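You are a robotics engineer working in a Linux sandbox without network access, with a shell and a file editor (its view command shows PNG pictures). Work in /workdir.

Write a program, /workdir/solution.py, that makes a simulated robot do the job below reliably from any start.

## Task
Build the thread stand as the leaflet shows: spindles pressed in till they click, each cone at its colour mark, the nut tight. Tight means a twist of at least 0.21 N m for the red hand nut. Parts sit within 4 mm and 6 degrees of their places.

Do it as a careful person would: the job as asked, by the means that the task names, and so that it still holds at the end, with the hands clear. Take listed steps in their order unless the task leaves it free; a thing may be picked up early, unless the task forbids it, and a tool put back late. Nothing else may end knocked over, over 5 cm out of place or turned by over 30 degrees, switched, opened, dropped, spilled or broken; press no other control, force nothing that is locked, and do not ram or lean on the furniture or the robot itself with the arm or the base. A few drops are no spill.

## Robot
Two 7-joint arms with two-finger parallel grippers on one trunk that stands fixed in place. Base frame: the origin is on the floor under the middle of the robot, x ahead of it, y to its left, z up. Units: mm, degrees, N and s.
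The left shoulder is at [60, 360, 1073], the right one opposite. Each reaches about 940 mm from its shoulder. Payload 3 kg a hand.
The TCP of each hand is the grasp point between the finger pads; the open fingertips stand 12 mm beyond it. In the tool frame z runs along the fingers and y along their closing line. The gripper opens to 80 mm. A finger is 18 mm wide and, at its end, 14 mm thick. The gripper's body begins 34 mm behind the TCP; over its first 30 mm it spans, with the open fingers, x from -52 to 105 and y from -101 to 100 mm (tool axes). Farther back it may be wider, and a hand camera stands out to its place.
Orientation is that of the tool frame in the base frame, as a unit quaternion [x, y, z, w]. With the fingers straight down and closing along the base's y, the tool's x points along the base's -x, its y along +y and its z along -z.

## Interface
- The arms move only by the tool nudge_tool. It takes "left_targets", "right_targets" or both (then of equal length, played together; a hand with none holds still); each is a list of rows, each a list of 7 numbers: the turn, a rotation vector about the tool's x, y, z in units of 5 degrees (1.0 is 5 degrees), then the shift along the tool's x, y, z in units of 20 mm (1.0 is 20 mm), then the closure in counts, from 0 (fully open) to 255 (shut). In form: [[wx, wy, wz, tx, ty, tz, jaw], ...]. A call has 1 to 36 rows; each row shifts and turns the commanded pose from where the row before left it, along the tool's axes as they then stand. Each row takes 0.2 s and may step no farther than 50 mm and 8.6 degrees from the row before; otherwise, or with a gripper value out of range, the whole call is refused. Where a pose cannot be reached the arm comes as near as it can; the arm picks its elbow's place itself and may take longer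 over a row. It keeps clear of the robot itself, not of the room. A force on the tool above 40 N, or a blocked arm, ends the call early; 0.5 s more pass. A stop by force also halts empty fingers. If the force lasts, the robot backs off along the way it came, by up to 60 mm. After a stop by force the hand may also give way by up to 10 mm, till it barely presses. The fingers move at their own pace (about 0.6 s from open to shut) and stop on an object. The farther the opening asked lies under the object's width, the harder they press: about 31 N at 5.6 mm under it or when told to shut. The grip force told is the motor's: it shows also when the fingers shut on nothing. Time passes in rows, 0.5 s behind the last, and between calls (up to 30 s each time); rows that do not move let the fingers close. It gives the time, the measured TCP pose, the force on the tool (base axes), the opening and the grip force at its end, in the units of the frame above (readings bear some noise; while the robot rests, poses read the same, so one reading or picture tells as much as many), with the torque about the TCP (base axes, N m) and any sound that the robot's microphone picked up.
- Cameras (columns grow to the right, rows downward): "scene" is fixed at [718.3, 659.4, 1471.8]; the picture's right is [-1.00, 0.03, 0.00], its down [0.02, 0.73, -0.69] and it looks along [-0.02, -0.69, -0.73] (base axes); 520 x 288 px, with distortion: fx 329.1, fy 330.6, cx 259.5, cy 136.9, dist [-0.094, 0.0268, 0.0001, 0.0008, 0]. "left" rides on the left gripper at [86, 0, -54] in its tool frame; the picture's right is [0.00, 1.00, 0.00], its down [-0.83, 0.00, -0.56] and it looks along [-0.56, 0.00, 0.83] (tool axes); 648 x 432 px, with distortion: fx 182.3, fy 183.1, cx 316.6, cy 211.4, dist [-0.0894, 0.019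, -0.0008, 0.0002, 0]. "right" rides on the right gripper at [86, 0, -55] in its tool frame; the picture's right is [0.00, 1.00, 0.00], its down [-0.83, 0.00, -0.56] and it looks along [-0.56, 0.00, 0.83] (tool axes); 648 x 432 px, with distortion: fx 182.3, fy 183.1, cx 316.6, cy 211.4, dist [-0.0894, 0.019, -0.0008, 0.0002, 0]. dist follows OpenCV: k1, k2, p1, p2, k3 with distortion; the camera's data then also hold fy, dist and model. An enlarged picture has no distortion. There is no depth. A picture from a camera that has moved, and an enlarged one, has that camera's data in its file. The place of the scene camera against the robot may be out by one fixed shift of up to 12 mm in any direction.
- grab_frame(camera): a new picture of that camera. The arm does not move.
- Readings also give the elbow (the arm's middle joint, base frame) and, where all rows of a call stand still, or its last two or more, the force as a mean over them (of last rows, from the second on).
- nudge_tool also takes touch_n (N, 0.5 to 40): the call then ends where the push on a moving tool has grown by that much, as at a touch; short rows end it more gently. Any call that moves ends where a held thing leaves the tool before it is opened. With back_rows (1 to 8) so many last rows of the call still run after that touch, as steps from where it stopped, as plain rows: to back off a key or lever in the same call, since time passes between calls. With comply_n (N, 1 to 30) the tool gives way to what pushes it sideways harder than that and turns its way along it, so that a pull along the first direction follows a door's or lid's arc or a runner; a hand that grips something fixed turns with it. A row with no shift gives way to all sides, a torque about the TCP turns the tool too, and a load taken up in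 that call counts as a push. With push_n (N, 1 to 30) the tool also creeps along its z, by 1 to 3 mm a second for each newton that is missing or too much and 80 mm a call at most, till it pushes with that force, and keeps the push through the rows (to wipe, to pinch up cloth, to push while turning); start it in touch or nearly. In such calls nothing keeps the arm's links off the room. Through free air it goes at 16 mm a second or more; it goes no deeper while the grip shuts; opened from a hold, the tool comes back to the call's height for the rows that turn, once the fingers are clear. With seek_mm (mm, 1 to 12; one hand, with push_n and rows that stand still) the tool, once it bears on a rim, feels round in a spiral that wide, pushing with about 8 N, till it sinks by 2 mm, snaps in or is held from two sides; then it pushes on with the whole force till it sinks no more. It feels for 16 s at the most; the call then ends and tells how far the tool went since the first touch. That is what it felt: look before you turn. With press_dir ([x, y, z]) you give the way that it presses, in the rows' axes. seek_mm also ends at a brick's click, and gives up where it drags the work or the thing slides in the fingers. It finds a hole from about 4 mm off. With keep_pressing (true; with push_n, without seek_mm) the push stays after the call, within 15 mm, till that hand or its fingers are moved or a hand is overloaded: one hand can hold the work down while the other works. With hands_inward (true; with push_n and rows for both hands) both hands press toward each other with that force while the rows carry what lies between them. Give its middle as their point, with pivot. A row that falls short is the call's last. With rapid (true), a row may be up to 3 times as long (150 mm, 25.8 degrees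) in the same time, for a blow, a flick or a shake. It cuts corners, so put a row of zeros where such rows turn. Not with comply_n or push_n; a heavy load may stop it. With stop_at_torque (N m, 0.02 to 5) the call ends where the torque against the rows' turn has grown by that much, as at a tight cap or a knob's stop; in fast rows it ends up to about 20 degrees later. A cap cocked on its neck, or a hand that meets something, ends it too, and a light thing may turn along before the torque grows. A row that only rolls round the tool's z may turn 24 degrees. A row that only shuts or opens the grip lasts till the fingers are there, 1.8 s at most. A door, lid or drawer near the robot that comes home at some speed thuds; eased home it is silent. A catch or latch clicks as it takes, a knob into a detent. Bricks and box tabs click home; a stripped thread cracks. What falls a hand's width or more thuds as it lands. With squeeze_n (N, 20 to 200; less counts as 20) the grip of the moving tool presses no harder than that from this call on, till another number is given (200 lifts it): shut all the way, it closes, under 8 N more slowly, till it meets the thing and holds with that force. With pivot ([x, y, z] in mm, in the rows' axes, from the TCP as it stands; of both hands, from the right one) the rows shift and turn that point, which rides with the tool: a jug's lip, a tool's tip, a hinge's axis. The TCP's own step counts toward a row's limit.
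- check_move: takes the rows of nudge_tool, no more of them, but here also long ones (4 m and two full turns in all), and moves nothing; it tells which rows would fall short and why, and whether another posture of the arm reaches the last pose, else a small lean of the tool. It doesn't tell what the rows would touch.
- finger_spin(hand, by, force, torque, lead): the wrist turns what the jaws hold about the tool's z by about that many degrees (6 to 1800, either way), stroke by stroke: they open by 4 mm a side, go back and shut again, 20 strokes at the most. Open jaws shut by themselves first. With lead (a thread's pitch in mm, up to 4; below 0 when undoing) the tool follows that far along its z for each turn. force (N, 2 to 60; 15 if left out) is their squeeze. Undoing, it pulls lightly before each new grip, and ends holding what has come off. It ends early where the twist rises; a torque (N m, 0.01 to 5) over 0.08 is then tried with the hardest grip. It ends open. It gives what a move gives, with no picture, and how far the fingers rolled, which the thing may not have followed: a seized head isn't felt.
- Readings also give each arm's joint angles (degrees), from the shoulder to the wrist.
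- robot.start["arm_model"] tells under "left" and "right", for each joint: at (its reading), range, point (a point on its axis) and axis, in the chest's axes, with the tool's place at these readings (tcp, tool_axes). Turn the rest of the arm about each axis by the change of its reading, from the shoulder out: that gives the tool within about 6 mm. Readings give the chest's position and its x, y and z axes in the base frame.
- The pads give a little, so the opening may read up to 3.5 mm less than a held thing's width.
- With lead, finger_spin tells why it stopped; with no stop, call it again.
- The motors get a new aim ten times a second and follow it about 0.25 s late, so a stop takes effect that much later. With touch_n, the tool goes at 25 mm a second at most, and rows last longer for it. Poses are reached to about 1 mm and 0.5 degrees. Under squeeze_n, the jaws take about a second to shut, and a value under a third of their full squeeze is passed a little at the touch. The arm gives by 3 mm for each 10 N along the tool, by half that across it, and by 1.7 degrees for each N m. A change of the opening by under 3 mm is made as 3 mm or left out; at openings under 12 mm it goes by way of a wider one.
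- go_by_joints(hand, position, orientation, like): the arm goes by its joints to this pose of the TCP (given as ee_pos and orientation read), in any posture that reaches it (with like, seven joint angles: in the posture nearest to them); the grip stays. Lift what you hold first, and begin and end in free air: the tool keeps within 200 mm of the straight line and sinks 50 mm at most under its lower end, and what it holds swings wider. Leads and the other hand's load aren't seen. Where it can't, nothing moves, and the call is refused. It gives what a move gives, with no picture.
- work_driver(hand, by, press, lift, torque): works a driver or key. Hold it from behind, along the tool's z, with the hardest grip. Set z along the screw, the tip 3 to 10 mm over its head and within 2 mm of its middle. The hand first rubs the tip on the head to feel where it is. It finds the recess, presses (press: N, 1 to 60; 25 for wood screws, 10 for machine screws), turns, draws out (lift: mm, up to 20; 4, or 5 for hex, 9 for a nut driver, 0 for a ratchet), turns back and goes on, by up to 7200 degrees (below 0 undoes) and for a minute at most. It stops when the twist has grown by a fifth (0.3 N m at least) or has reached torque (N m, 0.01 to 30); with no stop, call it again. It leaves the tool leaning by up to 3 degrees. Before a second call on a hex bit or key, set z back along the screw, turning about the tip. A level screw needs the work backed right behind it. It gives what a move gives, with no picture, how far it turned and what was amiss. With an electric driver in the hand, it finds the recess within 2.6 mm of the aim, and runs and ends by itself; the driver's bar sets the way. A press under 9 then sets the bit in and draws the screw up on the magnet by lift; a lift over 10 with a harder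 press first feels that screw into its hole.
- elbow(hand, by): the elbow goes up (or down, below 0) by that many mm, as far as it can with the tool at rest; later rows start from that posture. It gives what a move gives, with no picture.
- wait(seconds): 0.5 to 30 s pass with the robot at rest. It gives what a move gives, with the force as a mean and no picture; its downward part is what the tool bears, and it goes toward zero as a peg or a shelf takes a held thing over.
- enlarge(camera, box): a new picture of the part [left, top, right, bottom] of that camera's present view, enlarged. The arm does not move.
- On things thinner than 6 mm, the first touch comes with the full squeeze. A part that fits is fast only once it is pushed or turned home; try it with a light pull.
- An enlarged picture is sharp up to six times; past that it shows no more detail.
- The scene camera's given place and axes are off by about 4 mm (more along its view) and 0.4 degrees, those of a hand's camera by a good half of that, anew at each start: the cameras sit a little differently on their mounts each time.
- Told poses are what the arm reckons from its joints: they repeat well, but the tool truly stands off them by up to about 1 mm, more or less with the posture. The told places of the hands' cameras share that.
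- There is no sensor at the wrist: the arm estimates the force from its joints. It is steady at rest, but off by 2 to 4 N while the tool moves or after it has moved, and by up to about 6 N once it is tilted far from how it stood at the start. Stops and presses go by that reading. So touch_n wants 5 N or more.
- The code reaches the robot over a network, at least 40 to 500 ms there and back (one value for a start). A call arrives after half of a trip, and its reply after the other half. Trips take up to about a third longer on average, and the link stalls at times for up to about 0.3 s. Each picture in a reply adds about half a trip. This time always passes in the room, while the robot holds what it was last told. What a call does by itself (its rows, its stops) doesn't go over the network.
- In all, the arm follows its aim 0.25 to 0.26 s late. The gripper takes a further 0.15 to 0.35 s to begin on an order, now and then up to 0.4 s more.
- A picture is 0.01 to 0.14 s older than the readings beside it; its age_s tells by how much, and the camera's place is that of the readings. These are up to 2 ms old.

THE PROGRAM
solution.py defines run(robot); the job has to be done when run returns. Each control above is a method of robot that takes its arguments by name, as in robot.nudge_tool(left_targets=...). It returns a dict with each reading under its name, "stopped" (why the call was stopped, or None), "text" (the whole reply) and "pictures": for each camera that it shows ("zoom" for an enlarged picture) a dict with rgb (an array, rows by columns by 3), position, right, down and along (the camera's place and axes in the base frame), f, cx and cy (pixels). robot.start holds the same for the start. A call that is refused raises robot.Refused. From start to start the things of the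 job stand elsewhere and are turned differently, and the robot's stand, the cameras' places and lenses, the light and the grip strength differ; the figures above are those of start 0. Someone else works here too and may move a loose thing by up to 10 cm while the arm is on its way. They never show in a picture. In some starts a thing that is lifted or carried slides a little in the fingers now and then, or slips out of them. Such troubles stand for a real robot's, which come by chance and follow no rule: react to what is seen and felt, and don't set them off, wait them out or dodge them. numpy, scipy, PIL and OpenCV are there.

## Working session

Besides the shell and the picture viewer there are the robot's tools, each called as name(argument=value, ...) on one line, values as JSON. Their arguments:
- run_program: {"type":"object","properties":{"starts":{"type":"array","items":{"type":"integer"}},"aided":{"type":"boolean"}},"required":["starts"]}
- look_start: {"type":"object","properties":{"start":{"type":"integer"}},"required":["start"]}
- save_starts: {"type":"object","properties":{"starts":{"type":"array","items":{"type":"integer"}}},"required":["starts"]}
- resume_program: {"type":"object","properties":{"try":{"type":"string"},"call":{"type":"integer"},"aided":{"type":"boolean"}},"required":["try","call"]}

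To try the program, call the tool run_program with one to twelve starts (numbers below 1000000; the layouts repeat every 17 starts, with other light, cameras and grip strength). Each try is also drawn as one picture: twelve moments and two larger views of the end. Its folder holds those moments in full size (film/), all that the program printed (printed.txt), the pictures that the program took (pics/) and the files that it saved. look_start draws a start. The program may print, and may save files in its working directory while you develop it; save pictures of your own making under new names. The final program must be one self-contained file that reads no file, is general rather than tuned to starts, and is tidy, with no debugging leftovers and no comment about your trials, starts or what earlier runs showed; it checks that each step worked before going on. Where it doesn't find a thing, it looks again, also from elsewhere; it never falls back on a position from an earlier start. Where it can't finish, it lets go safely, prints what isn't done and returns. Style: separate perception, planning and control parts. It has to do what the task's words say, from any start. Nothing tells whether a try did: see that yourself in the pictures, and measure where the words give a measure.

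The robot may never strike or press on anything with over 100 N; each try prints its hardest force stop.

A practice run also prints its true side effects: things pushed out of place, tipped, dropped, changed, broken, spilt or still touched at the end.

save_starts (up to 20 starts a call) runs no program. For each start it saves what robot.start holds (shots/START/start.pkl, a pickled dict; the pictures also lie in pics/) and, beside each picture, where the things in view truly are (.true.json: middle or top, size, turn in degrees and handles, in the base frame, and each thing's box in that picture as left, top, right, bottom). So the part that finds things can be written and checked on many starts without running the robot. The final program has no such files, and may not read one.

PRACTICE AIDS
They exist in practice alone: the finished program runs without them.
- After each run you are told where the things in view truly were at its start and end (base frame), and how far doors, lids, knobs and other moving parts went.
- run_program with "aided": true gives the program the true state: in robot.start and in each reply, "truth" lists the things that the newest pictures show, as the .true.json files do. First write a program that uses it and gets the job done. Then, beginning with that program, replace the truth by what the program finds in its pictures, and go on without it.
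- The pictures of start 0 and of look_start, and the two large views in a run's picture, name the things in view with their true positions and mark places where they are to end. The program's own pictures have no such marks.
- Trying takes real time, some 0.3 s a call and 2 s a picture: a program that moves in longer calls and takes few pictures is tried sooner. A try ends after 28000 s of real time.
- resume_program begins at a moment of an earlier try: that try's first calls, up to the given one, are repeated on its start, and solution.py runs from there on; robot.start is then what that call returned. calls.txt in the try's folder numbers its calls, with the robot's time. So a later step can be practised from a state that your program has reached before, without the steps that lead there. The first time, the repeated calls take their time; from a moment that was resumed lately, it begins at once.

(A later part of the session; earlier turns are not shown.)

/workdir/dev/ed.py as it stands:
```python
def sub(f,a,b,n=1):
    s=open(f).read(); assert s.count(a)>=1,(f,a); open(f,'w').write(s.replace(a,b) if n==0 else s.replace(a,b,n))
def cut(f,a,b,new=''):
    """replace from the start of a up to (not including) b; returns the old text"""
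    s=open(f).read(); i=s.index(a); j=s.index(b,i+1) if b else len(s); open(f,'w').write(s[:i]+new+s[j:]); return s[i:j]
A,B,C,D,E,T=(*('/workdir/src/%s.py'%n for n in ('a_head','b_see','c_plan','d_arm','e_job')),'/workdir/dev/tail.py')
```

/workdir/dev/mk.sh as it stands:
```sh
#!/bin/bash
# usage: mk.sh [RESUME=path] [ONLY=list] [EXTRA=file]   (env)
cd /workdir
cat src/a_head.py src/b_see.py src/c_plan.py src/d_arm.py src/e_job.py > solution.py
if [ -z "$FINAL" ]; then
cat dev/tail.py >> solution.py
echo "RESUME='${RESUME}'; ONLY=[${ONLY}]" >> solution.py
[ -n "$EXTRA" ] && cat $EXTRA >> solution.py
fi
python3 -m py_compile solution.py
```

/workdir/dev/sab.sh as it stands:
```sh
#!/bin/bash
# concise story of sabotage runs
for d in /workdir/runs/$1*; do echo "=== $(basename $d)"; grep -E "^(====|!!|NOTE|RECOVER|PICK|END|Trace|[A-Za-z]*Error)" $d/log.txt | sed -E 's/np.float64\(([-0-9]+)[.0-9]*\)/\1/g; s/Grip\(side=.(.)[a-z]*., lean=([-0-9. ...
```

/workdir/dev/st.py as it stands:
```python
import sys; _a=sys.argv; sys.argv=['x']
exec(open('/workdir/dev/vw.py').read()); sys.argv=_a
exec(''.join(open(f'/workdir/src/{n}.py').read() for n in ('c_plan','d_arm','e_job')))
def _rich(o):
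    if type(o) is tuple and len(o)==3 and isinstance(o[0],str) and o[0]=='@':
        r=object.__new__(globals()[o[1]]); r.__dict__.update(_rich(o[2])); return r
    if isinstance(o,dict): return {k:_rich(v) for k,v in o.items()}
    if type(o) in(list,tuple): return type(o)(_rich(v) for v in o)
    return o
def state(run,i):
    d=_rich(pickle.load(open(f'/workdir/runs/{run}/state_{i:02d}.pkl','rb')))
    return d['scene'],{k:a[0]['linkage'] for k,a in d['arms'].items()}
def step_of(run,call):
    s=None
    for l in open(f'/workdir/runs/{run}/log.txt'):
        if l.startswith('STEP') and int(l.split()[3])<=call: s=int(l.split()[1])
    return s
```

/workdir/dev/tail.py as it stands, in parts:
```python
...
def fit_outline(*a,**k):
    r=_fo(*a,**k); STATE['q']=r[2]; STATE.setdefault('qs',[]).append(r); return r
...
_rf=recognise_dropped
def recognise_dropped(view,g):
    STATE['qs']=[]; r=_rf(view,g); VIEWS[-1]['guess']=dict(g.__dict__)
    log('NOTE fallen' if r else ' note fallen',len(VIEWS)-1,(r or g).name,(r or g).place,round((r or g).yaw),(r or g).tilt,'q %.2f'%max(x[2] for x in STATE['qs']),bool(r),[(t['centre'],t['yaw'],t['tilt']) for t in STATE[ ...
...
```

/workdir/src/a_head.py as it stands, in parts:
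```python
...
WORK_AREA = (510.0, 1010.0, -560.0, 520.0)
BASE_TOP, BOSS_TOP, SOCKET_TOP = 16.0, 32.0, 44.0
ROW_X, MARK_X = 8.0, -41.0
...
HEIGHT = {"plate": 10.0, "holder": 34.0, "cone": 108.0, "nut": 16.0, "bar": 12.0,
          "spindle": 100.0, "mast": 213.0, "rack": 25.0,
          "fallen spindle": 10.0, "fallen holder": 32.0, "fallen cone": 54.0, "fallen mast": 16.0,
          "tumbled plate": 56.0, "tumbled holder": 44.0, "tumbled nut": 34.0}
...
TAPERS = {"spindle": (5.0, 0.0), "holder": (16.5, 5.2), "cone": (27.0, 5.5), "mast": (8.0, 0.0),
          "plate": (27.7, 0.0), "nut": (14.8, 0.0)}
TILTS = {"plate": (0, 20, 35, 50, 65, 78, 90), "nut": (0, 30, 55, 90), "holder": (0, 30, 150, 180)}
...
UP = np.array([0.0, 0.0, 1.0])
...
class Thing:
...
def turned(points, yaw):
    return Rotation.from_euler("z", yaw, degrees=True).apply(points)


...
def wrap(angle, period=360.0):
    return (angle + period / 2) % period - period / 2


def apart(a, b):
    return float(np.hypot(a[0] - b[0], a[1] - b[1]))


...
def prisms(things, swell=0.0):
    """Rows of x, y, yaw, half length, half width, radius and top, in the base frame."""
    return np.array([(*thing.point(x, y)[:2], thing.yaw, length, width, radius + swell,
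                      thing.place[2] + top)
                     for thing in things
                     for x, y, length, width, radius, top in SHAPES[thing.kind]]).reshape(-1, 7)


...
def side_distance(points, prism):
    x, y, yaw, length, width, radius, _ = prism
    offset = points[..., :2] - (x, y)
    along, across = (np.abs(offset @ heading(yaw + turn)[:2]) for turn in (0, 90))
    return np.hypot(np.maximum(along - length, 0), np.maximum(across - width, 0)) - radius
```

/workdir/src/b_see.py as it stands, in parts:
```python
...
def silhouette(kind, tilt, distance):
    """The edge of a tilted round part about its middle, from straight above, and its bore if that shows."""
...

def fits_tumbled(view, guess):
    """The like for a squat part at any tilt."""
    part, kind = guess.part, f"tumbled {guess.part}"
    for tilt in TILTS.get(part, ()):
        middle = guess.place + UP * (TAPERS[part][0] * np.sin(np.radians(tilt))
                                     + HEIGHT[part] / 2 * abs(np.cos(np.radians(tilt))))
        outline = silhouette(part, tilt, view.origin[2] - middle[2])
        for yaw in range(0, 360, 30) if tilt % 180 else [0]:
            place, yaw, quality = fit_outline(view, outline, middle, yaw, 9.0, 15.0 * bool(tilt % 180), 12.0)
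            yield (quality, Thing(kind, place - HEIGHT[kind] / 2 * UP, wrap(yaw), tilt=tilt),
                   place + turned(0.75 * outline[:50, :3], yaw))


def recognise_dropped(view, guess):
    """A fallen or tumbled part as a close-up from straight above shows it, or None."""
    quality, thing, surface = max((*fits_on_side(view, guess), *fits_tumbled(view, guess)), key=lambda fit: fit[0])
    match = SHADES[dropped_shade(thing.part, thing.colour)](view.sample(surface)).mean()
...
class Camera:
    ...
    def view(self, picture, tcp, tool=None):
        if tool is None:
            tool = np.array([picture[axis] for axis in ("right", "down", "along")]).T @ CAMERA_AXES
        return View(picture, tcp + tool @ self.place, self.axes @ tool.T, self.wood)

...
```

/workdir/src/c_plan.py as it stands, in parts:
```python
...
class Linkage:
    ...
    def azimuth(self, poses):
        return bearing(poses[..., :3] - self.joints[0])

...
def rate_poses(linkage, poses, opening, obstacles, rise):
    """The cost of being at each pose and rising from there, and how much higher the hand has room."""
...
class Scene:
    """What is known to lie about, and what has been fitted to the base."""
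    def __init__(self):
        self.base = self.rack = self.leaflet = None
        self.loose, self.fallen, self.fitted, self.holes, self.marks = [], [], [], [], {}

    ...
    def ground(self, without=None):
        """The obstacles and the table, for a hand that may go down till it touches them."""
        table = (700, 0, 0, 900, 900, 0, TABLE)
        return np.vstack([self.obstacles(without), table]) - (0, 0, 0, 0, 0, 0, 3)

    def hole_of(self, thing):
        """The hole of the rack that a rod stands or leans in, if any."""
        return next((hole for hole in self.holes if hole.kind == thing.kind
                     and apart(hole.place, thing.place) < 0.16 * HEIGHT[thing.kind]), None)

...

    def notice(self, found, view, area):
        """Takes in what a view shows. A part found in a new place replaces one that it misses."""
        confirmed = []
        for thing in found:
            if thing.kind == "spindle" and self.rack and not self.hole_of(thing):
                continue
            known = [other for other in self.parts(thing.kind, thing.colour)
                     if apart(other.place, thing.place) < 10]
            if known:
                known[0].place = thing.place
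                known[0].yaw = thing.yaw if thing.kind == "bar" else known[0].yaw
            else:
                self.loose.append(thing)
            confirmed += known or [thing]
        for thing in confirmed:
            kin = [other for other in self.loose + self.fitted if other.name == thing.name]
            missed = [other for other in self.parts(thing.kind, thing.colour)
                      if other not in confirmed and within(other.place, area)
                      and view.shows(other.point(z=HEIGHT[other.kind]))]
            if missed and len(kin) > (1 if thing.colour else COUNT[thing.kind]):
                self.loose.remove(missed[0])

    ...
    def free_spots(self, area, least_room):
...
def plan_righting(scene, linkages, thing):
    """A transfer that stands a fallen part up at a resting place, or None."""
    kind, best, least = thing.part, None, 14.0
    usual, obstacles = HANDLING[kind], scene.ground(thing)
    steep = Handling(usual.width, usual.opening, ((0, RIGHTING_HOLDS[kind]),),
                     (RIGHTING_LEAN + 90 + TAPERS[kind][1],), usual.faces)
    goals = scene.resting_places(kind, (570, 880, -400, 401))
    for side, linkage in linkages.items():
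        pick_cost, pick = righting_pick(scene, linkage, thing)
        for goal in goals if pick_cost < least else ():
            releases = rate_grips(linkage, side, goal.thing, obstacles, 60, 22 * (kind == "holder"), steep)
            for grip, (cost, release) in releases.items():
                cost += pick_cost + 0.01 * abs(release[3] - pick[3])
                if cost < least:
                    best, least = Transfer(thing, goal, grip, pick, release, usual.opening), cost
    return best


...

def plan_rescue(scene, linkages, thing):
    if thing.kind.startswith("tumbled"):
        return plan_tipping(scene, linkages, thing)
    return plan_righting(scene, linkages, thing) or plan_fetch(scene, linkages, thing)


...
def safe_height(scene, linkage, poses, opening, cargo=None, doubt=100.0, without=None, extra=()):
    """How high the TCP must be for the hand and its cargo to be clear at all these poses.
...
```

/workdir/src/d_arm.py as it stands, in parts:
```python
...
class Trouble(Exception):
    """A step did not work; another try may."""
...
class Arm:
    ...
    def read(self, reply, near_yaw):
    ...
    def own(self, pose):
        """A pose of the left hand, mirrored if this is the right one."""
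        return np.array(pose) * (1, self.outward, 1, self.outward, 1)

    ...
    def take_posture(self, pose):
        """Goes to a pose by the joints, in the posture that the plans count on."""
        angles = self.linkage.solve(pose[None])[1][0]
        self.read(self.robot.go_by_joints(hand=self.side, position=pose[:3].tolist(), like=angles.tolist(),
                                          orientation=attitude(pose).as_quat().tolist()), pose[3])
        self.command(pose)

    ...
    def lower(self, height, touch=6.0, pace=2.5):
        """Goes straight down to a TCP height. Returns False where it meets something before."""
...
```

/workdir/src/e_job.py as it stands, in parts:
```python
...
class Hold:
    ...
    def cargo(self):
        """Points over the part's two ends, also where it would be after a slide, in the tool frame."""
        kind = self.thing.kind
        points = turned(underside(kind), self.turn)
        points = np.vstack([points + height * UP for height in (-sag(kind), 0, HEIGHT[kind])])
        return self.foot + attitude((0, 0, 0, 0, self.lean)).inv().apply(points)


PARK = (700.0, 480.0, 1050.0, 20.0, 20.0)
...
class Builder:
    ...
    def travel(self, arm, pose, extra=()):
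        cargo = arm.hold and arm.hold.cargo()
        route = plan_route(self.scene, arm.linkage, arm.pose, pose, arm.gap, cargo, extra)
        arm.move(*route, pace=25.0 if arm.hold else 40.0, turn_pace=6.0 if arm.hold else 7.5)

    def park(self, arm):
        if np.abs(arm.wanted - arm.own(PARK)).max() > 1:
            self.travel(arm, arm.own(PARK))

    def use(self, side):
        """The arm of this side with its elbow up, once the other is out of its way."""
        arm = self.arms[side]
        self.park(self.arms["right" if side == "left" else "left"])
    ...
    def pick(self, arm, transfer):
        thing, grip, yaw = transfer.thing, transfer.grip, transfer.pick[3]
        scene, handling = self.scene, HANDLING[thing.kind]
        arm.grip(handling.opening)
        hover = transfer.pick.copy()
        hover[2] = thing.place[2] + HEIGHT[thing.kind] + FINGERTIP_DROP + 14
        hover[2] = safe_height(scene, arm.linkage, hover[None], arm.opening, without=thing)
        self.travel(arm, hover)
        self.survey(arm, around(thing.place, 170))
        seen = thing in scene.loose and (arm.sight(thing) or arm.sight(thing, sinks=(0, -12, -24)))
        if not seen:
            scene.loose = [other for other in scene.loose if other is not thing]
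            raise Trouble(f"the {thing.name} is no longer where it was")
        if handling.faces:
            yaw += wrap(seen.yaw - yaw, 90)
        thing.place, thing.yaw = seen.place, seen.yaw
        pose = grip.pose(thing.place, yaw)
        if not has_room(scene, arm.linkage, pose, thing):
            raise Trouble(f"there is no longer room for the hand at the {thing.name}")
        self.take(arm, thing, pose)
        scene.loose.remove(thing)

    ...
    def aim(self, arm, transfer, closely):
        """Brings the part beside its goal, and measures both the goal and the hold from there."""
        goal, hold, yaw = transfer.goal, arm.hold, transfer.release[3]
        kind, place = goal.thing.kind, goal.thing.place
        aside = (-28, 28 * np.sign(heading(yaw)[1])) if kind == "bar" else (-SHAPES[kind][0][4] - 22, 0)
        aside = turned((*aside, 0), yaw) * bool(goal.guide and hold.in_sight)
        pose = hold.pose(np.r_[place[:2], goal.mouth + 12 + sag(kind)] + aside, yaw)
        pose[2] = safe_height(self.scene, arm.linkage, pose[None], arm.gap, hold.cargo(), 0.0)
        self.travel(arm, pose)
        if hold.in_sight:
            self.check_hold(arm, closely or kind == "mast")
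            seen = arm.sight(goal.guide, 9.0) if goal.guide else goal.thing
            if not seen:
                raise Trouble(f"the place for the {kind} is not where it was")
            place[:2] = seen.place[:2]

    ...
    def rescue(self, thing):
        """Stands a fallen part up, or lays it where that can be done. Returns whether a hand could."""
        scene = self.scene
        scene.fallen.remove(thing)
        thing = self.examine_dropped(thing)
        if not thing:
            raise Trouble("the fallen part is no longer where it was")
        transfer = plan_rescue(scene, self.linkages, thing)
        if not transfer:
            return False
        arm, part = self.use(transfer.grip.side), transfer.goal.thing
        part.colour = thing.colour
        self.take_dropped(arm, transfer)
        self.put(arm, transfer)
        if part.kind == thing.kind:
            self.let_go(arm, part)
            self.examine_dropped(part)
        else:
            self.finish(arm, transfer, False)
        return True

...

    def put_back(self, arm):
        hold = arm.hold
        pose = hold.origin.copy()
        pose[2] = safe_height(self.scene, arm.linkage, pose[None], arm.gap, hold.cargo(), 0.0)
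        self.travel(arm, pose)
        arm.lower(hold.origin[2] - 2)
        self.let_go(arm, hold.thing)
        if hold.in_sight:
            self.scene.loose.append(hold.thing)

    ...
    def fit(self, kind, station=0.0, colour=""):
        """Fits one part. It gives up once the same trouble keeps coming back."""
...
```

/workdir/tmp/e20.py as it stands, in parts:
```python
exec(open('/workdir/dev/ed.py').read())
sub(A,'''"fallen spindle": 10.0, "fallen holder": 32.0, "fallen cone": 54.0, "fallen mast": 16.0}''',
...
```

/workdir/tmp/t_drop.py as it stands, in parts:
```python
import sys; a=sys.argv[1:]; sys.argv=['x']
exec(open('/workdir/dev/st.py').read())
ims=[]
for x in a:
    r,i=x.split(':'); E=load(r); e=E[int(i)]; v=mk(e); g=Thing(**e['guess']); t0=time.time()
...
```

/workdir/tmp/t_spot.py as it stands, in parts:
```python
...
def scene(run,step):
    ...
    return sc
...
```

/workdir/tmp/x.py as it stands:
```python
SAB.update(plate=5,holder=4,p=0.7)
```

View /workdir/tmp/m.png

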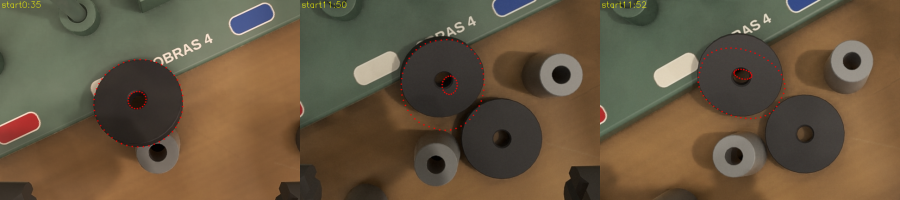

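```bash
cd /workdir && cat > tmp/e21.py <<'EOF'
exec(open('/workdir/dev/ed.py').read())
cut(B,'def fits_tumbled(','def recognise_dropped','''def fits_tumbled(view, guess):
    """The like for a squat part at any tilt."""
    part, kind, rough = guess.part, f"tumbled {guess.part}", []
    for tilt in TILTS.get(part, ()):
        middle = guess.place + UP * (TAPERS[part][0] * np.sin(np.radians(tilt))
                                     + HEIGHT[part] / 2 * abs(np.cos(np.radians(tilt))))
        outline = silhouette(part, tilt, view.origin[2] - middle[2])
        fits = [fit_outline(view, outline, middle, yaw, 18.0) for yaw in (range(0, 360, 12) if tilt % 180 else [0])]
        rough += [(tilt, outline, *fit[:2]) for fit in sorted(fits, key=lambda fit: -fit[2])[:3]]
    for tilt, outline, middle, yaw in rough:
        place, yaw, quality = fit_outline(view, outline, middle, yaw, 3.0, 12.0 * bool(tilt % 180), 12.0)
        yield (quality, Thing(kind, place - HEIGHT[kind] / 2 * UP, wrap(yaw), tilt=tilt),
               place + turned(0.75 * outline[:50, :3], yaw))


''')
sub(C,"self.loose, self.fallen, self.fitted, self.holes, self.marks = [], [], [], [], {}",
"self.loose, self.fallen, self.fitted, self.doubted, self.holes, self.marks = [], [], [], [], [], {}")
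sub(C,'''    def notice(self''','''    def doubt(self, thing):
        """Forgets a part that was not to be had as it seemed to stand; it may have tumbled."""
        self.loose = [other for other in self.loose if other is not thing]
        self.doubted.append(thing)

    def believes(self, thing):
        """Whether what a wide view takes for an upright part can be trusted to be one."""
        if thing.kind == "spindle":
            return not self.rack or self.hole_of(thing)
        props = prisms([other for other in self.things() if other.kind in ("base", "rack", "bar")])
        if thing.kind == "plate" and any(side_distance(thing.place, prism) < 29 for prism in props):
            return False
        return thing.kind not in TILTS or not any(other.part == thing.kind and apart(other.place, thing.place) < 12
                                                  for other in self.doubted + self.fallen)

    def notice(self''')
sub(C,'''        for thing in found:
            if thing.kind == "spindle" and self.rack and not self.hole_of(thing):
                continue
''','''        for thing in filter(self.believes, found):
''')
sub(C,'''def plan_rescue(''','''def plan_set_down(scene, linkage, hold):
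    """A place on the free table for a held part, and the pose for leaving it there; or None."""
    for spot in scene.free_spots(SPARE_AREA, 40.0):
        poses = np.array([hold.pose(spot, linkage.azimuth(spot) + turn) for turn in (0, -30, 30)])
        costs, lifts = rate_poses(linkage, poses, 80.0, scene.ground(), 100)
        if costs.min() < 6 and lifts[costs.argmin()] < 3:
            return spot, poses[costs.argmin()]
    return None


def plan_rescue(''')
sub(C,'(570, 880, -400, 401)','SPARE_AREA',0)
sub(A,'BASE_TOP, BOSS_TOP','SPARE_AREA = (570.0, 880.0, -400.0, 401.0)\nBASE_TOP, BOSS_TOP')
sub(E,'''            scene.loose = [other for other in scene.loose if other is not thing]
            raise Trouble(f"the {thing.name} is no longer where it was")''','''            scene.doubt(thing)
            raise Trouble(f"the {thing.name} is no longer where it was")''')
sub(E,'''        if not transfer:
            raise Trouble(f"no {goal''','''        if not transfer:
            for thing in things if kind in TILTS else ():
                scene.doubt(thing)
            raise Trouble(f"no {goal''')
cut(E,'    def put_back(','        pose[2] = safe_height(self.scene, arm.linkage, pose[None], arm.gap, hold.cargo(), 0.0)\n        self.travel(arm, pose)\n        arm.lower(hold','''    def put_back(self, arm):
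        """Sets a squat part on the free table, where it comes to lie flat, and any other where it was."""
        hold = arm.hold
        spare = hold.thing.kind in TILTS and plan_set_down(self.scene, arm.linkage, hold)
        if spare:
            hold.thing.place, hold.origin = spare
        pose = hold.origin.copy()
''')
sub('/workdir/dev/st.py',"    return d['scene']","    d['scene'].__dict__.setdefault('doubted',[])\n    return d['scene']")
EOF
python3 tmp/e21.py && dev/mk.sh && python3 tmp/t_drop.py 030_start0:35 030_start11:50 030_start11:52 030_start11:79 030_start11:94 030_start2:109 030_start2:128 029_start0:105 029_start0:111 029_start11:140 029_start11:192 029_start11:245 2>&1 | sed 's/array//g' | cut -c1-200
```

```text
030_start0:35 tumbled plate [742.76  54.69 743.67] -142 20 q 0.69 m 0.95 [('t', 20, 0.64), ('t', 35, 0.63), ('t', 35, 0.62)] 5.7 [(([743.,  54., 771.]), 22)]
030_start11:50 tumbled plate [736.04  31.91 727.67] 4 20 q 0.80 m 0.93 [('t', 20, 0.8), ('t', 20, 0.8), ('t', 0, 0.67)] 3.5 [(([735.,  32., 756.]), 25)]
030_start11:52 tumbled plate [734.44  31.84 734.67] -5 20 q 0.70 m 0.90 [('t', 20, 0.7), ('t', 20, 0.69), ('t', 35, 0.6)] 3.9 [(([735.,  32., 756.]), 25)]
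030_start11:79 tumbled holder [757.63  96.1  742.5 ] 0 0 q 0.71 m 0.71 [('t', 30, 0.56), ('t', 30, 0.56), ('t', 30, 0.55)] 2.7 [(([757.,  97., 773.]), 0)]
030_start11:94 fallen holder [599.55  27.54 753.  ] -72 0.0 q 0.56 m 0.73 [('f', 0.0, 0.56), ('f', 0.0, 0.53), ('f', 0.0, 0.53)] 2.7 [(([597.,  26., 766.]), 95)]
030_start2:109 fallen holder [688.3  120.97 740.  ] -169 0.0 q 0.64 m 0.74 [('f', 0.0, 0.54), ('f', 0.0, 0.51), ('f', 0.0, 0.51)] 2.7 [(([687., 120., 754.]), 95)]
030_start2:128 fallen holder [668.48 -90.76 740.  ] -170 0.0 q 0.60 m 0.84 [('f', 0.0, 0.6), ('f', 0.0, 0.52), ('t', 150, 0.51)] 2.4 [(([669., -91., 755.]), 95), (([649., -65., 757.]), 0), (([ 636., -
029_start0:105 fallen holder [ 580.3  -124.86  753.  ] -92 0.0 q 0.43 m 0.94 [('f', 0.0, 0.41), ('f', 0.0, 0.41), ('f', 0.0, 0.41)] 3.1 []
029_start0:111 fallen holder [766.8   66.25 756.  ] 5 0.0 q 0.38 m 0.56 [('f', 0.0, 0.38), ('f', 0.0, 0.37), ('f', 0.0, 0.37)] 2.9 []
029_start11:140 fallen holder [704.5  84.8 750. ] -119 0.0 q 0.45 m 0.68 [('t', 180, 0.44), ('t', 150, 0.44), ('f', 0.0, 0.43)] 2.9 []
Traceback (most recent call last):
  File "/workdir/tmp/t_drop.py", line 5, in <module>
    r,i=x.split(':'); E=load(r); e=E[int(i)]; v=mk(e); g=Thing(**e['guess']); t0=time.time()
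                                                                 ~^^^^^^^^^
KeyError: 'guess'
```

View /workdir/tmp/m.png

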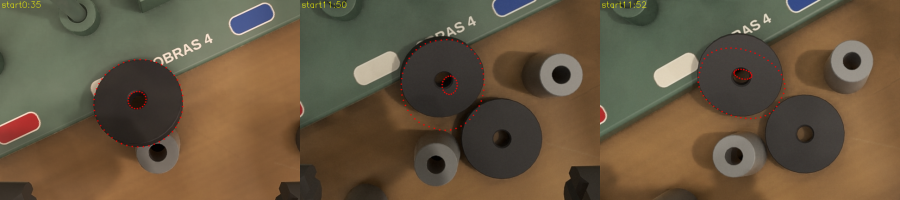

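```bash
cd /workdir && cat > tmp/e22.py <<'EOF'
exec(open('/workdir/dev/ed.py').read())
cut(B,'def fits_tumbled(','def recognise_dropped','''def fits_tumbled(view, guess):
    """The like for a squat part at any tilt."""
    part, kind = guess.part, f"tumbled {guess.part}"
    for tilt in TILTS.get(part, ()):
        middle = guess.place + UP * (TAPERS[part][0] * np.sin(np.radians(tilt))
                                     + HEIGHT[part] / 2 * abs(np.cos(np.radians(tilt))))
        outline = silhouette(part, tilt, view.origin[2] - middle[2])
        yaws, turn = (range(0, 360, 12), 12.0) if tilt % 180 else ([0], 0.0)
        for reach, rise in ((18.0, 12.0), (3.0, 6.0)):
            middle, yaw, _ = max((fit_outline(view, outline, middle, yaw, reach) for yaw in yaws),
                                 key=lambda fit: fit[2])
            middle, yaw, quality = fit_outline(view, outline, middle, yaw, 3.0, turn, rise)
        yield (quality, Thing(kind, middle - HEIGHT[kind] / 2 * UP, wrap(yaw), tilt=tilt),
               middle + turned(0.75 * outline[:50, :3], yaw))


''')
EOF
python3 tmp/e22.py && dev/mk.sh && python3 tmp/t_drop.py 030_start0:35 030_start11:50 030_start11:52 030_start11:79 030_start11:94 030_start2:128 029_start0:105 029_start11:140 2>&1 | sed 's/array//g' | cut -c1-170; echo "SAB.update(plate=6,p=0.6)" > tmp/x.py && ONLY=0,1,2,3,4,5,6,7 EXTRA=tmp/x.py dev/mk.sh
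```

```text
030_start0:35 tumbled plate [742.65  54.56 743.42] 177 20 q 0.81 m 0.95 [('t', 0, 0.65), ('t', 35, 0.61), ('t', 50, 0.55)] 4.8 [(([743.,  54., 771.]), 22)]
030_start11:50 tumbled plate [736.05  31.91 727.42] 4 20 q 0.80 m 0.93 [('t', 0, 0.67), ('t', 35, 0.65), ('t', 50, 0.55)] 3.6 [(([735.,  32., 756.]), 25)]
030_start11:52 tumbled plate [734.39  31.89 734.67] -10 20 q 0.69 m 0.89 [('t', 0, 0.62), ('t', 35, 0.6), ('t', 50, 0.51)] 3.4 [(([735.,  32., 756.]), 25)]
030_start11:79 tumbled holder [757.64  96.08 742.  ] 0 0 q 0.72 m 0.71 [('t', 180, 0.64), ('t', 30, 0.55), ('t', 150, 0.47)] 2.6 [(([757.,  97., 773.]), 0)]
030_start11:94 fallen holder [599.55  27.54 753.  ] -72 0.0 q 0.56 m 0.73 [('f', 0.0, 0.56), ('f', 0.0, 0.53), ('f', 0.0, 0.53)] 3.1 [(([597.,  26., 766.]), 95)]
030_start2:128 fallen holder [668.48 -90.76 740.  ] -170 0.0 q 0.60 m 0.84 [('f', 0.0, 0.6), ('t', 150, 0.53), ('f', 0.0, 0.52)] 3.2 [(([669., -91., 755.]), 95), (([649.,
029_start0:105 fallen holder [ 580.3  -124.86  753.  ] -92 0.0 q 0.43 m 0.94 [('f', 0.0, 0.41), ('f', 0.0, 0.41), ('f', 0.0, 0.41)] 2.8 []
029_start11:140 fallen holder [704.5  84.8 750. ] -119 0.0 q 0.45 m 0.68 [('t', 180, 0.44), ('f', 0.0, 0.43), ('f', 0.0, 0.43)] 2.6 []
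```

run_program(starts=[0,4,6,9,11,13], aided=true)

```text
start 0: the program ran to its end; ended at 840 s after 400 calls; force stops 0; side effects: none; picture: runs/031_start0/film.png
truly, at the start (base frame, mm): stand base middle [803.0, 13.0, 762.0], turned -90.0 degrees; black cone plate middle [626.0, -218.0, 745.0], turned -85.0 degrees; cone holder middle [660.0, 133.0, 757.0], turned -86.0 degrees; red thread cone middle [603.0, 299.0, 794.0], turned -64.0 degrees; black cone plate middle [636.0, -297.0, 745.0], turned -88.0 degrees; cone holder middle [709.0, 57.0, 757.0], turned -94.0 degrees; white thread cone middle [817.0, 243.0, 794.0], turned -86.0 degrees; black cone plate middle [732.0, -222.0, 745.0], turned -82.0 degrees; cone holder middle [663.0, -51.0, 757.0], turned -113.0 degrees; blue thread cone middle [832.0, 333.0, 794.0], turned -119.0 degrees; black cone plate middle [720.0, -304.0, 745.0], turned -96.0 degrees; cone holder middle [681.0, -120.0, 757.0], turned -111.0 degrees; yellow thread cone middle [684.0, 206.0, 794.0], turned -89.0 degrees; square mast middle [839.0, -237.0, 851.0], turned -98.0 degrees; thread guide bar middle [599.0, -5.0, 746.0], turned -97.0 degrees; spindle middle [833.0, -281.0, 795.0], turned -98.0 degrees
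truly, at the end (base frame, mm): stand base middle [803.0, 13.0, 762.0], turned -90.0 degrees; black cone plate middle [812.0, -111.0, 777.0], turned -24.0 degrees; cone holder middle [660.0, 133.0, 757.0], turned -86.0 degrees; red thread cone middle [603.0, 299.0, 794.0], turned -64.0 degrees; black cone plate middle [811.0, 137.0, 777.0], turned 72.0 degrees; cone holder middle [709.0, 56.0, 757.0], turned -94.0 degrees; white thread cone middle [817.0, 243.0, 794.0], turned -86.0 degrees; black cone plate middle [811.0, 66.0, 777.0], turned -45.0 degrees; cone holder middle [659.0, -51.0, 757.0], turned -113.0 degrees; blue thread cone middle [832.0, 333.0, 794.0], turned -119.0 degrees; black cone plate middle [812.0, -38.0, 777.0], turned -71.0 degrees; cone holder middle [686.0, -133.0, 757.0], turned -108.0 degrees; yellow thread cone middle [684.0, 206.0, 794.0], turned -89.0 degrees; square mast middle [839.0, -237.0, 851.0], turned -98.0 degrees; thread guide bar middle [599.0, -5.0, 746.0], turned -97.0 degrees; spindle middle [812.0, -111.0, 806.0], turned -87.0 degrees

start 4: the program ran to its end; ended at 1015 s after 472 calls; force stops 0; side effects: none; picture: runs/031_start4/film.png
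truly, at the start (base frame, mm): stand base middle [816.0, 12.0, 762.0], turned -101.0 degrees; black cone plate middle [647.0, -214.0, 745.0], turned -83.0 degrees; cone holder middle [653.0, 155.0, 757.0], turned -119.0 degrees; red thread cone middle [615.0, 288.0, 794.0], turned -127.0 degrees; black cone plate middle [561.0, -273.0, 745.0], turned -100.0 degrees; cone holder middle [652.0, 91.0, 757.0], turned -92.0 degrees; white thread cone middle [896.0, 255.0, 794.0], turned -89.0 degrees; black cone plate middle [729.0, -223.0, 745.0], turned -97.0 degrees; cone holder middle [636.0, -4.0, 757.0], turned -63.0 degrees; blue thread cone middle [807.0, 349.0, 794.0], turned -96.0 degrees; black cone plate middle [725.0, -339.0, 745.0], turned -73.0 degrees; cone holder middle [623.0, -97.0, 757.0], turned -110.0 degrees; yellow thread cone middle [732.0, 264.0, 794.0], turned -70.0 degrees; square mast middle [811.0, -208.0, 851.0], turned -74.0 degrees; thread guide bar middle [563.0, -70.0, 746.0], turned -89.0 degrees; spindle middle [824.0, -252.0, 795.0], turned -74.0 degrees
truly, at the end (base frame, mm): stand base middle [816.0, 12.0, 762.0], turned -101.0 degrees; black cone plate middle [801.0, -112.0, 777.0], turned -36.0 degrees; cone holder middle [653.0, 155.0, 757.0], turned -119.0 degrees; red thread cone middle [615.0, 288.0, 794.0], turned -127.0 degrees; black cone plate middle [847.0, 132.0, 777.0], turned -63.0 degrees; cone holder middle [652.0, 91.0, 757.0], turned -92.0 degrees; white thread cone middle [896.0, 255.0, 794.0], turned -89.0 degrees; black cone plate middle [834.0, 62.0, 777.0], turned -67.0 degrees; cone holder middle [636.0, -4.0, 757.0], turned -63.0 degrees; blue thread cone middle [807.0, 349.0, 794.0], turned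 -96.0 degrees; black cone plate middle [814.0, -41.0, 777.0], turned -57.0 degrees; cone holder middle [614.0, -93.0, 757.0], turned -114.0 degrees; yellow thread cone middle [732.0, 264.0, 794.0], turned -70.0 degrees; square mast middle [812.0, -208.0, 851.0], turned -69.0 degrees; thread guide bar middle [563.0, -70.0, 746.0], turned -89.0 degrees; spindle middle [801.0, -112.0, 806.0], turned -119.0 degrees

start 6: the program ran to its end; ended at 433 s after 196 calls; force stops 0; side effects: none; picture: runs/031_start6/film.png
truly, at the start (base frame, mm): stand base middle [800.0, 20.0, 762.0], turned -93.0 degrees; black cone plate middle [607.0, -184.0, 745.0], turned -79.0 degrees; cone holder middle [575.0, 20.0, 757.0], turned -83.0 degrees; red thread cone middle [672.0, 364.0, 794.0], turned -62.0 degrees; black cone plate middle [598.0, -296.0, 745.0], turned -81.0 degrees; cone holder middle [680.0, 64.0, 757.0], turned -74.0 degrees; white thread cone middle [836.0, 250.0, 794.0], turned -61.0 degrees; black cone plate middle [730.0, -216.0, 745.0], turned -115.0 degrees; cone holder middle [669.0, -36.0, 757.0], turned -91.0 degrees; blue thread cone middle [791.0, 355.0, 794.0], turned -74.0 degrees; black cone plate middle [765.0, -331.0, 745.0], turned -121.0 degrees; cone holder middle [671.0, -99.0, 757.0], turned -90.0 degrees; yellow thread cone middle [727.0, 263.0, 794.0], turned -106.0 degrees; square mast middle [854.0, -234.0, 851.0], turned -89.0 degrees; thread guide bar middle [621.0, 8.0, 746.0], turned -90.0 degrees; spindle middle [855.0, -279.0, 795.0], turned -89.0 degrees
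truly, at the end (base frame, mm): stand base middle [800.0, 20.0, 762.0], turned -93.0 degrees; black cone plate middle [660.0, -400.0, 745.0], turned -93.0 degrees; cone holder middle [575.0, 20.0, 757.0], turned -83.0 degrees; red thread cone middle [672.0, 364.0, 794.0], turned -62.0 degrees; black cone plate middle [598.0, -296.0, 745.0], turned -81.0 degrees; cone holder middle [680.0, 64.0, 757.0], turned -74.0 degrees; white thread cone middle [836.0, 250.0, 794.0], turned -61.0 degrees; black cone plate middle [730.0, -216.0, 745.0], turned -115.0 degrees; cone holder middle [669.0, -36.0, 757.0], turned -91.0 degrees; blue thread cone middle [791.0, 355.0, 794.0], turned -74.0 degrees; black cone plate middle [765.0, -331.0, 745.0], turned -121.0 degrees; cone holder middle [671.0, -99.0, 757.0], turned -90.0 degrees; yellow thread cone middle [727.0, 263.0, 794.0], turned -106.0 degrees; square mast middle [854.0, -234.0, 851.0], turned -89.0 degrees; thread guide bar middle [621.0, 8.0, 746.0], turned -90.0 degrees; spindle middle [802.0, -104.0, 806.0], turned -111.0 degrees
LOST the hand was stopped on its way

start 9: the program ran to its end; ended at 868 s after 359 calls; force stops 0; side effects: none; picture: runs/031_start9/film.png
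truly, at the start (base frame, mm): stand base middle [797.0, 15.0, 762.0], turned -80.0 degrees; black cone plate middle [622.0, -194.0, 745.0], turned -68.0 degrees; cone holder middle [674.0, 85.0, 757.0], turned -87.0 degrees; red thread cone middle [682.0, 366.0, 794.0], turned -81.0 degrees; black cone plate middle [636.0, -345.0, 745.0], turned -72.0 degrees; cone holder middle [670.0, 18.0, 757.0], turned -83.0 degrees; white thread cone middle [813.0, 234.0, 794.0], turned -99.0 degrees; black cone plate middle [703.0, -218.0, 745.0], turned -87.0 degrees; cone holder middle [673.0, -40.0, 757.0], turned -106.0 degrees; blue thread cone middle [758.0, 347.0, 794.0], turned -96.0 degrees; black cone plate middle [718.0, -298.0, 745.0], turned -88.0 degrees; cone holder middle [668.0, -116.0, 757.0], turned -91.0 degrees; yellow thread cone middle [681.0, 233.0, 794.0], turned -98.0 degrees; square mast middle [848.0, -266.0, 851.0], turned -103.0 degrees; thread guide bar middle [601.0, 26.0, 746.0], turned -82.0 degrees; spindle middle [838.0, -310.0, 795.0], turned -103.0 degrees
truly, at the end (base frame, mm): stand base middle [797.0, 15.0, 762.0], turned -80.0 degrees; black cone plate middle [814.0, -34.0, 777.0], turned -108.0 degrees; cone holder middle [674.0, 85.0, 757.0], turned -87.0 degrees; red thread cone middle [682.0, 366.0, 794.0], turned -81.0 degrees; black cone plate middle [796.0, 68.0, 777.0], turned -3.0 degrees; cone holder middle [670.0, 18.0, 757.0], turned -83.0 degrees; white thread cone middle [813.0, 234.0, 794.0], turned -99.0 degrees; black cone plate middle [784.0, 139.0, 777.0], turned -51.0 degrees; cone holder middle [680.0, -38.0, 757.0], turned -104.0 degrees; blue thread cone middle [758.0, 347.0, 794.0], turned -96.0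 degrees; black cone plate middle [827.0, -105.0, 777.0], turned -65.0 degrees; cone holder middle [668.0, -116.0, 757.0], turned -91.0 degrees; yellow thread cone middle [681.0, 233.0, 794.0], turned -98.0 degrees; square mast middle [848.0, -266.0, 851.0], turned -103.0 degrees; thread guide bar middle [601.0, 26.0, 746.0], turned -82.0 degrees; spindle middle [827.0, -105.0, 806.0], turned -87.0 degrees

start 11: the program ran to its end; ended at 871 s after 402 calls; force stops 0; side effects: none; picture: runs/031_start11/film.png
truly, at the start (base frame, mm): stand base middle [802.0, 17.0, 762.0], turned -89.0 degrees; black cone plate middle [645.0, -199.0, 745.0], turned -74.0 degrees; cone holder middle [675.0, 122.0, 757.0], turned -84.0 degrees; red thread cone middle [646.0, 316.0, 794.0], turned -114.0 degrees; black cone plate middle [598.0, -295.0, 745.0], turned -93.0 degrees; cone holder middle [688.0, 59.0, 757.0], turned -111.0 degrees; white thread cone middle [799.0, 250.0, 794.0], turned -86.0 degrees; black cone plate middle [748.0, -214.0, 745.0], turned -92.0 degrees; cone holder middle [705.0, -35.0, 757.0], turned -104.0 degrees; blue thread cone middle [750.0, 364.0, 794.0], turned -86.0 degrees; black cone plate middle [721.0, -341.0, 745.0], turned -87.0 degrees; cone holder middle [691.0, -100.0, 757.0], turned -91.0 degrees; yellow thread cone middle [693.0, 192.0, 794.0], turned -83.0 degrees; square mast middle [831.0, -198.0, 851.0], turned -75.0 degrees; thread guide bar middle [587.0, -5.0, 746.0], turned -98.0 degrees; spindle middle [842.0, -241.0, 795.0], turned -75.0 degrees
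truly, at the end (base frame, mm): stand base middle [802.0, 17.0, 762.0], turned -89.0 degrees; black cone plate middle [809.0, 141.0, 777.0], turned -43.0 degrees; cone holder middle [675.0, 122.0, 757.0], turned -84.0 degrees; red thread cone middle [646.0, 316.0, 794.0], turned -114.0 degrees; black cone plate middle [811.0, -108.0, 777.0], turned -37.0 degrees; cone holder middle [688.0, 59.0, 757.0], turned -111.0 degrees; white thread cone middle [799.0, 250.0, 794.0], turned -86.0 degrees; black cone plate middle [810.0, 69.0, 777.0], turned -62.0 degrees; cone holder middle [705.0, -35.0, 757.0], turned -104.0 degrees; blue thread cone middle [750.0, 364.0, 794.0], turned -86.0 degrees; black cone plate middle [811.0, -35.0, 777.0], turned -43.0 degrees; cone holder middle [691.0, -100.0, 757.0], turned -91.0 degrees; yellow thread cone middle [693.0, 192.0, 794.0], turned -83.0 degrees; square mast middle [831.0, -198.0, 851.0], turned -75.0 degrees; thread guide bar middle [587.0, -5.0, 746.0], turned -98.0 degrees; spindle middle [811.0, -107.0, 806.0], turned -110.0 degrees

start 13: the program ran to its end; ended at 840 s after 413 calls; force stops 0; side effects: none; picture: runs/031_start13/film.png
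truly, at the start (base frame, mm): stand base middle [785.0, 22.0, 762.0], turned -83.0 degrees; black cone plate middle [597.0, -220.0, 745.0], turned -69.0 degrees; cone holder middle [665.0, 99.0, 757.0], turned -120.0 degrees; red thread cone middle [624.0, 354.0, 794.0], turned -78.0 degrees; black cone plate middle [608.0, -333.0, 745.0], turned -98.0 degrees; cone holder middle [657.0, 21.0, 757.0], turned -86.0 degrees; white thread cone middle [837.0, 231.0, 794.0], turned -87.0 degrees; black cone plate middle [702.0, -195.0, 745.0], turned -84.0 degrees; cone holder middle [650.0, -32.0, 757.0], turned -88.0 degrees; blue thread cone middle [830.0, 329.0, 794.0], turned -79.0 degrees; black cone plate middle [703.0, -319.0, 745.0], turned -65.0 degrees; cone holder middle [636.0, -121.0, 757.0], turned -109.0 degrees; yellow thread cone middle [725.0, 246.0, 794.0], turned -69.0 degrees; square mast middle [827.0, -224.0, 851.0], turned -78.0 degrees; thread guide bar middle [571.0, -28.0, 746.0], turned -84.0 degrees; spindle middle [836.0, -268.0, 795.0], turned -78.0 degrees
truly, at the end (base frame, mm): stand base middle [785.0, 22.0, 762.0], turned -83.0 degrees; black cone plate middle [809.0, -101.0, 777.0], turned 18.0 degrees; cone holder middle [665.0, 99.0, 757.0], turned -120.0 degrees; red thread cone middle [624.0, 354.0, 794.0], turned -78.0 degrees; black cone plate middle [800.0, -29.0, 777.0], turned -112.0 degrees; cone holder middle [657.0, 21.0, 757.0], turned -86.0 degrees; white thread cone middle [837.0, 231.0, 794.0], turned -87.0 degrees; black cone plate middle [778.0, 146.0, 777.0], turned -115.0 degrees; cone holder middle [650.0, -32.0, 757.0], turned -88.0 degrees; blue thread cone middle [830.0, 329.0, 794.0], turned -79.0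 degrees; black cone plate middle [787.0, 74.0, 777.0], turned -47.0 degrees; cone holder middle [636.0, -121.0, 757.0], turned -109.0 degrees; yellow thread cone middle [725.0, 246.0, 794.0], turned -69.0 degrees; square mast middle [827.0, -224.0, 851.0], turned -78.0 degrees; thread guide bar middle [571.0, -28.0, 746.0], turned -84.0 degrees; spindle middle [808.0, -101.0, 806.0], turned -92.0 degrees
```

```bash
cd /workdir && for d in runs/031*; do echo $d $(grep -c "NOTE sabotage" $d/log.txt) drops; grep -E "^(!!|NOTE take|NOTE put)" $d/log.txt | grep -v dropped | cut -c1-60 | sort | uniq -c; done; grep -n "NOTE take" runs/031_start6/log.txt | cut -c1-250;  awk '/NOTE take/{p=1} p{print}' runs/031_start6/log.txt | cut -c1-260 | head -28 | tail -21
```

```text
runs/031_start0 6 drops
      1 NOTE take tumbled plate Grip(side='left', lean=15, behind=0,
      1 NOTE take tumbled plate Grip(side='right', lean=0, behind=0,
      1 NOTE take tumbled plate Grip(side='right', lean=30, behind=0
runs/031_start11 6 drops
      1 !! Trying again: the plate is no longer where it was.
      1 NOTE take tumbled plate Grip(side='right', lean=0, behind=0,
      1 NOTE take tumbled plate Grip(side='right', lean=30, behind=0
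runs/031_start13 6 drops
      2 NOTE take tumbled plate Grip(side='right', lean=0, behind=0,
      1 NOTE take tumbled plate Grip(side='right', lean=30, behind=0
runs/031_start4 5 drops
      1 !! Trying again: the fingers did not close on the tumbled pl
      1 !! Trying again: the plate is no longer where it was.
      1 NOTE take tumbled plate Grip(side='left', lean=0, behind=0, 
      1 NOTE take tumbled plate Grip(side='left', lean=15, behind=0,
      1 NOTE take tumbled plate Grip(side='left', lean=30, behind=0,
      1 NOTE take tumbled plate Grip(side='right', lean=15, behind=0
runs/031_start6 1 drops
      1 !! LOST the hand was stopped on its way
      3 !! Trying again: the hand was stopped on its way.
      1 NOTE take tumbled plate Grip(side='right', lean=0, behind=0,
runs/031_start9 5 drops
      1 !! Trying again: the fingers did not close on the plate.
      1 !! Trying again: the plate is no longer where it was.
      1 NOTE take tumbled plate Grip(side='right', lean=30, behind=0
160:NOTE take tumbled plate Grip(side='right', lean=0, behind=0, above=31.0) [667.5 -38.5 785.9  29.    0. ] -> tumbled plate [ 660.  -400.   752.5   -5.     0. ] 69
    150 r [667.5 -38.5 792.   29.    0. ] e [-0.5  0.2 -0.5 -0.  -0.1] F [-1.2 -0.7 -1.6] T -0.04 g 55.1 q46,-4  
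    151 r [ 659.8 -400.   809.1   -5.     0. ] e [ 1.3  0.3 -0.5  0.3 -0.1] F [-1.1 -0.8  0.3] T 0.08 g 55.1 q33,-14  
    152 r [ 659.8 -400.   808.6   -5.     0. ] e [-0.1 -0.2  0.1  0.3 -0.1] F [-0.9 -0.8  0.1] T 0.05 g 55.1 q33,-14  
    153 r [ 659.8 -400.   787.1   -5.     0. ] e [ 0.2  0.2 -0.7  0.3 -0.1] F [-1.2 -1.6 -0.1] T 0.03 g 55.1 q36,-13  
    154 r [ 659.8 -400.   748.6   -5.     0. ] e [ 0.1  0.2  3.7 -0.2 -0.1] F [-1.2 -1.  -0.4] T -0.07 g 55.1 q40,-12 touch ["stopped in row 18 (right hand): touch; cmd lies on the row's line, as far along as the tool got"]
    155 r [ 659.8 -400.   748.6   -5.     0. ] e [ 0.3  0.3  3.7 -0.2 -0.1] F [-0.7 -0.7 -0.4] T -0.09 g 55.1 q40,-12 touch ["stopped in row 4 (right hand): touch; cmd lies on the row's line, as far along as the tool got"]
    156 r grip 79 79.2 [ 660.1 -399.8  752.3   -5.2   -0.1] F [-0.8 -0.9 -0.4] T -0.06 
    157 r [ 659.8 -400.   801.7   -5.     0. ] e [ 0.3  0.3  0.1 -0.3 -0.1] F [-0.4 -0.6 -0.9] T -0.04 g 79.2 q34,-14  
    158 r [ 605.6 -396.4  821.7   -3.8   25. ] e [ 0.3 -0.6 -0.4 -0.   0.1] F [-0.2 -1.9 -1.9] T -0.07 g 79.2 q25,5  
    159 r [ 625.9 -381.3  878.   -28.8   35. ] e [ 0.7  0.5  0.4 -0.1 -0.1] F [-1.  -1.5 -2.4] T -0.25 g 79.2 q30,-40  
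    160 r grip 80.0 79.2 [ 626.6 -380.8  878.3  -28.9   34.9] F [-1.  -1.5 -2.4] T -0.24 
  survey 38 s0 p4 h4 c4 m1 b1 n1
    162 r [ 700. -480. 1050.  -20.   20.] e [-0.2 -0.1  0.3 -0.3  0.2] F [-1.5 -0.2 -1.2] T -0.29 g 79.2 q21,-63  
PICK plate [ 598.7 -296.9  740. ] Grip(side='left', lean=40, behind=4, above=16.5) [ 596.1 -293.8  756.5  -50.    40. ] -> [810.3 143.1 791.9  -2.8  40. ]
    163 l grip 69 68.8 [ 700.5  479.9 1049.3   19.6   20.1] F [ 0.8 -0.8 -0.9] T 0.11 
    164 l [ 596.1 -293.8  778.7  -50.    40. ] e [ -1.1  12.7 270.    0.9  -0.2] F [0.7 0.5 0.5] T -0.2 g 68.8 q44,34  ['left hand out of reach, approached as far as the arm can: row 23 (row 23: the arm would meet the other arm; short by 12.0 mm and 1']
!! Trying again: the hand was stopped on its way.
    165 l [ 690.  230. 1010.    0.   25.] e [ 0.9  0.4  0.4 -0.3  0.1] F [ 0.5  0.3 -0.1] T 0.01 g 68.8 q12,26  
    166 l grip 80.0 79.9 [ 691.   230.3 1010.4   -0.3   25.1] F [ 0.6  0.2 -0.2] T -0.01 
  survey 39 s0 p4 h4 c4 m1 b1 n1
    168 l [ 700.  480. 1050.   20.   20.] e [-0.1  0.5 -0.1 -0.   0.1] F [ 0.4 -1.1 -0.7] T 0.14 g 79.9 q10,19  
```

```bash
cd /workdir && cat runs/02[5-9]*/log.txt runs/03*/log.txt | grep -E "^ +[0-9]+ [lr] \[ *700\. +-?480\. " | sed -E 's/^ +[0-9]+ ([lr]).* q(-?[0-9]+),(-?[0-9]+).*/\1 \3/' | awk '{k=$1" "int(($2+105)/10)*10-100; c[k]++} END{for(k in c) print k, c[k]}' | sort -k1,1 -k2,2n | tr '\n' ';'; echo; grep -l "meet the other arm" runs/0[23]*/log.txt; grep -B12 "did not close" runs/031_start4/log.txt | cut -c1-200 | grep -v survey | tail -11;  grep -B9 "did not close" runs/031_start9/log.txt | cut -c1-200 | grep -E "see|grip|PICK"
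```

```text
l -50 2;l -40 3;l -30 28;l -20 16;l -10 55;l 0 156;l 10 151;l 20 153;l 30 69;l 40 41;l 50 21;l 60 13;l 70 5;l 120 1;l 130 3;r -70 6;r -60 10;r -50 9;r -40 12;r -30 46;r -20 53;r -10 37;r 0 112;r 10 146;r 20 79;r 30 101;r 40 50;r 50 40;r 60 12;r 70 5;r 80 2;r 130 7;
runs/025_start27/log.txt
runs/031_start6/log.txt
NOTE take tumbled plate Grip(side='left', lean=15, behind=0, above=31.0) [730.2 -34.6 768.1 -31.5  15. ] -> tumbled plate [680.  400.  754.4  10.   15. ] 69
    346 l grip 69 69.5 [ 700.3  479.9 1050.2   20.2   20. ] F [-0.2 -1.  -1.9] T 0.1 
    347 l [730.2 -34.6 806.1 -31.5  15. ] e [ 0.4  0.4 -1.2  0.2 -0.3] F [ 0.  -1.7 -0.1] T 0.24 g 69.5 q58,26  
    348 l [730.2 -34.6 806.1 -31.5  15. ] e [ 0.1  0.3  0.2  0.2 -0.3] F [-0.3 -2.  -1. ] T 0.21 g 69.5 q58,26  
    349 l [730.2 -34.6 765.1 -31.5  15. ] e [-0.6 -0.2  2.6 -0.2  0.2] F [-1.6 -0.7  0.9] T 0.23 g 69.5 q63,25 touch ["stopped in row 11 (left hand): touch; cmd lies on the row's line, as far along as
    350 l [730.2 -34.6 765.1 -31.5  15. ] e [-0.4 -0.3  2.2 -0.1  0.3] F [-3.3 -0.6  5.1] T 0.31 g 69.5 q63,24 touch 
    351 l [730.2 -34.6 768.1 -31.5  15. ] e [-0.6 -0.2 -0.4 -0.2  0.2] F [-1.3 -0.9  0.9] T 0.22 g 69.5 q63,25  
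    352 l grip 0.0 0.0 [729.8 -35.1 770.5 -31.8  15.3] F [-1.4 -1.3  3.1] T 0.16 
    353 l grip 69 69.2 [729.6 -34.7 770.3 -31.8  15.2] F [-0.5 -1.  -1. ] T 0.17 
    354 l [730.2 -34.6 800.3 -31.5  15. ] e [-0.   0.2  0.3 -0.3  0.2] F [ 0.3 -1.2 -2.7] T 0.1 g 69.2 q59,26  
!! Trying again: the fingers did not close on the tumbled plate.
  see 68 plate [662.1 -51.5 740. ] d None  q 0.41 []
  see 69 plate [662.1 -51.5 740. ] d [ 4.1 -1.6 27.5] yaw 0.0 q 0.47 []
    273 r grip 0.0 0.0 [665.6 -53.3 784.   40.   24.9] F [-1.  -1.1 -2.1] T 0.05 
    274 r grip 69 69.5 [665.5 -53.3 784.1  40.   24.9] F [-1.  -1.1 -2.1] T 0.05 
```

```bash
cd /workdir && cat > tmp/e23.py <<'EOF'
exec(open('/workdir/dev/ed.py').read())
sub(E,'''    def park(self, arm):
        if np.abs(arm.wanted - arm.own(PARK)).max() > 1:
            self.travel(arm, arm.own(PARK))
''','''    def park(self, arm):
        """Takes a hand aside, with its elbow up and out of the other arm's way."""
        if np.abs(arm.wanted - arm.own(PARK)).max() > 1:
            self.travel(arm, arm.own(PARK))
            if abs(arm.joints[2]) > 45:
                arm.take_posture(arm.own(PARK))
''')
EOF
python3 tmp/e23.py; echo "SAB.update(holder=5,cone=4,nut=3,p=0.6)" > tmp/x.py && ONLY=0,1,2,3,4,5,6,7,8,9,10,11,12,13,14,15,16,17,18 EXTRA=tmp/x.py dev/mk.sh
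```

```text
(no output)
```

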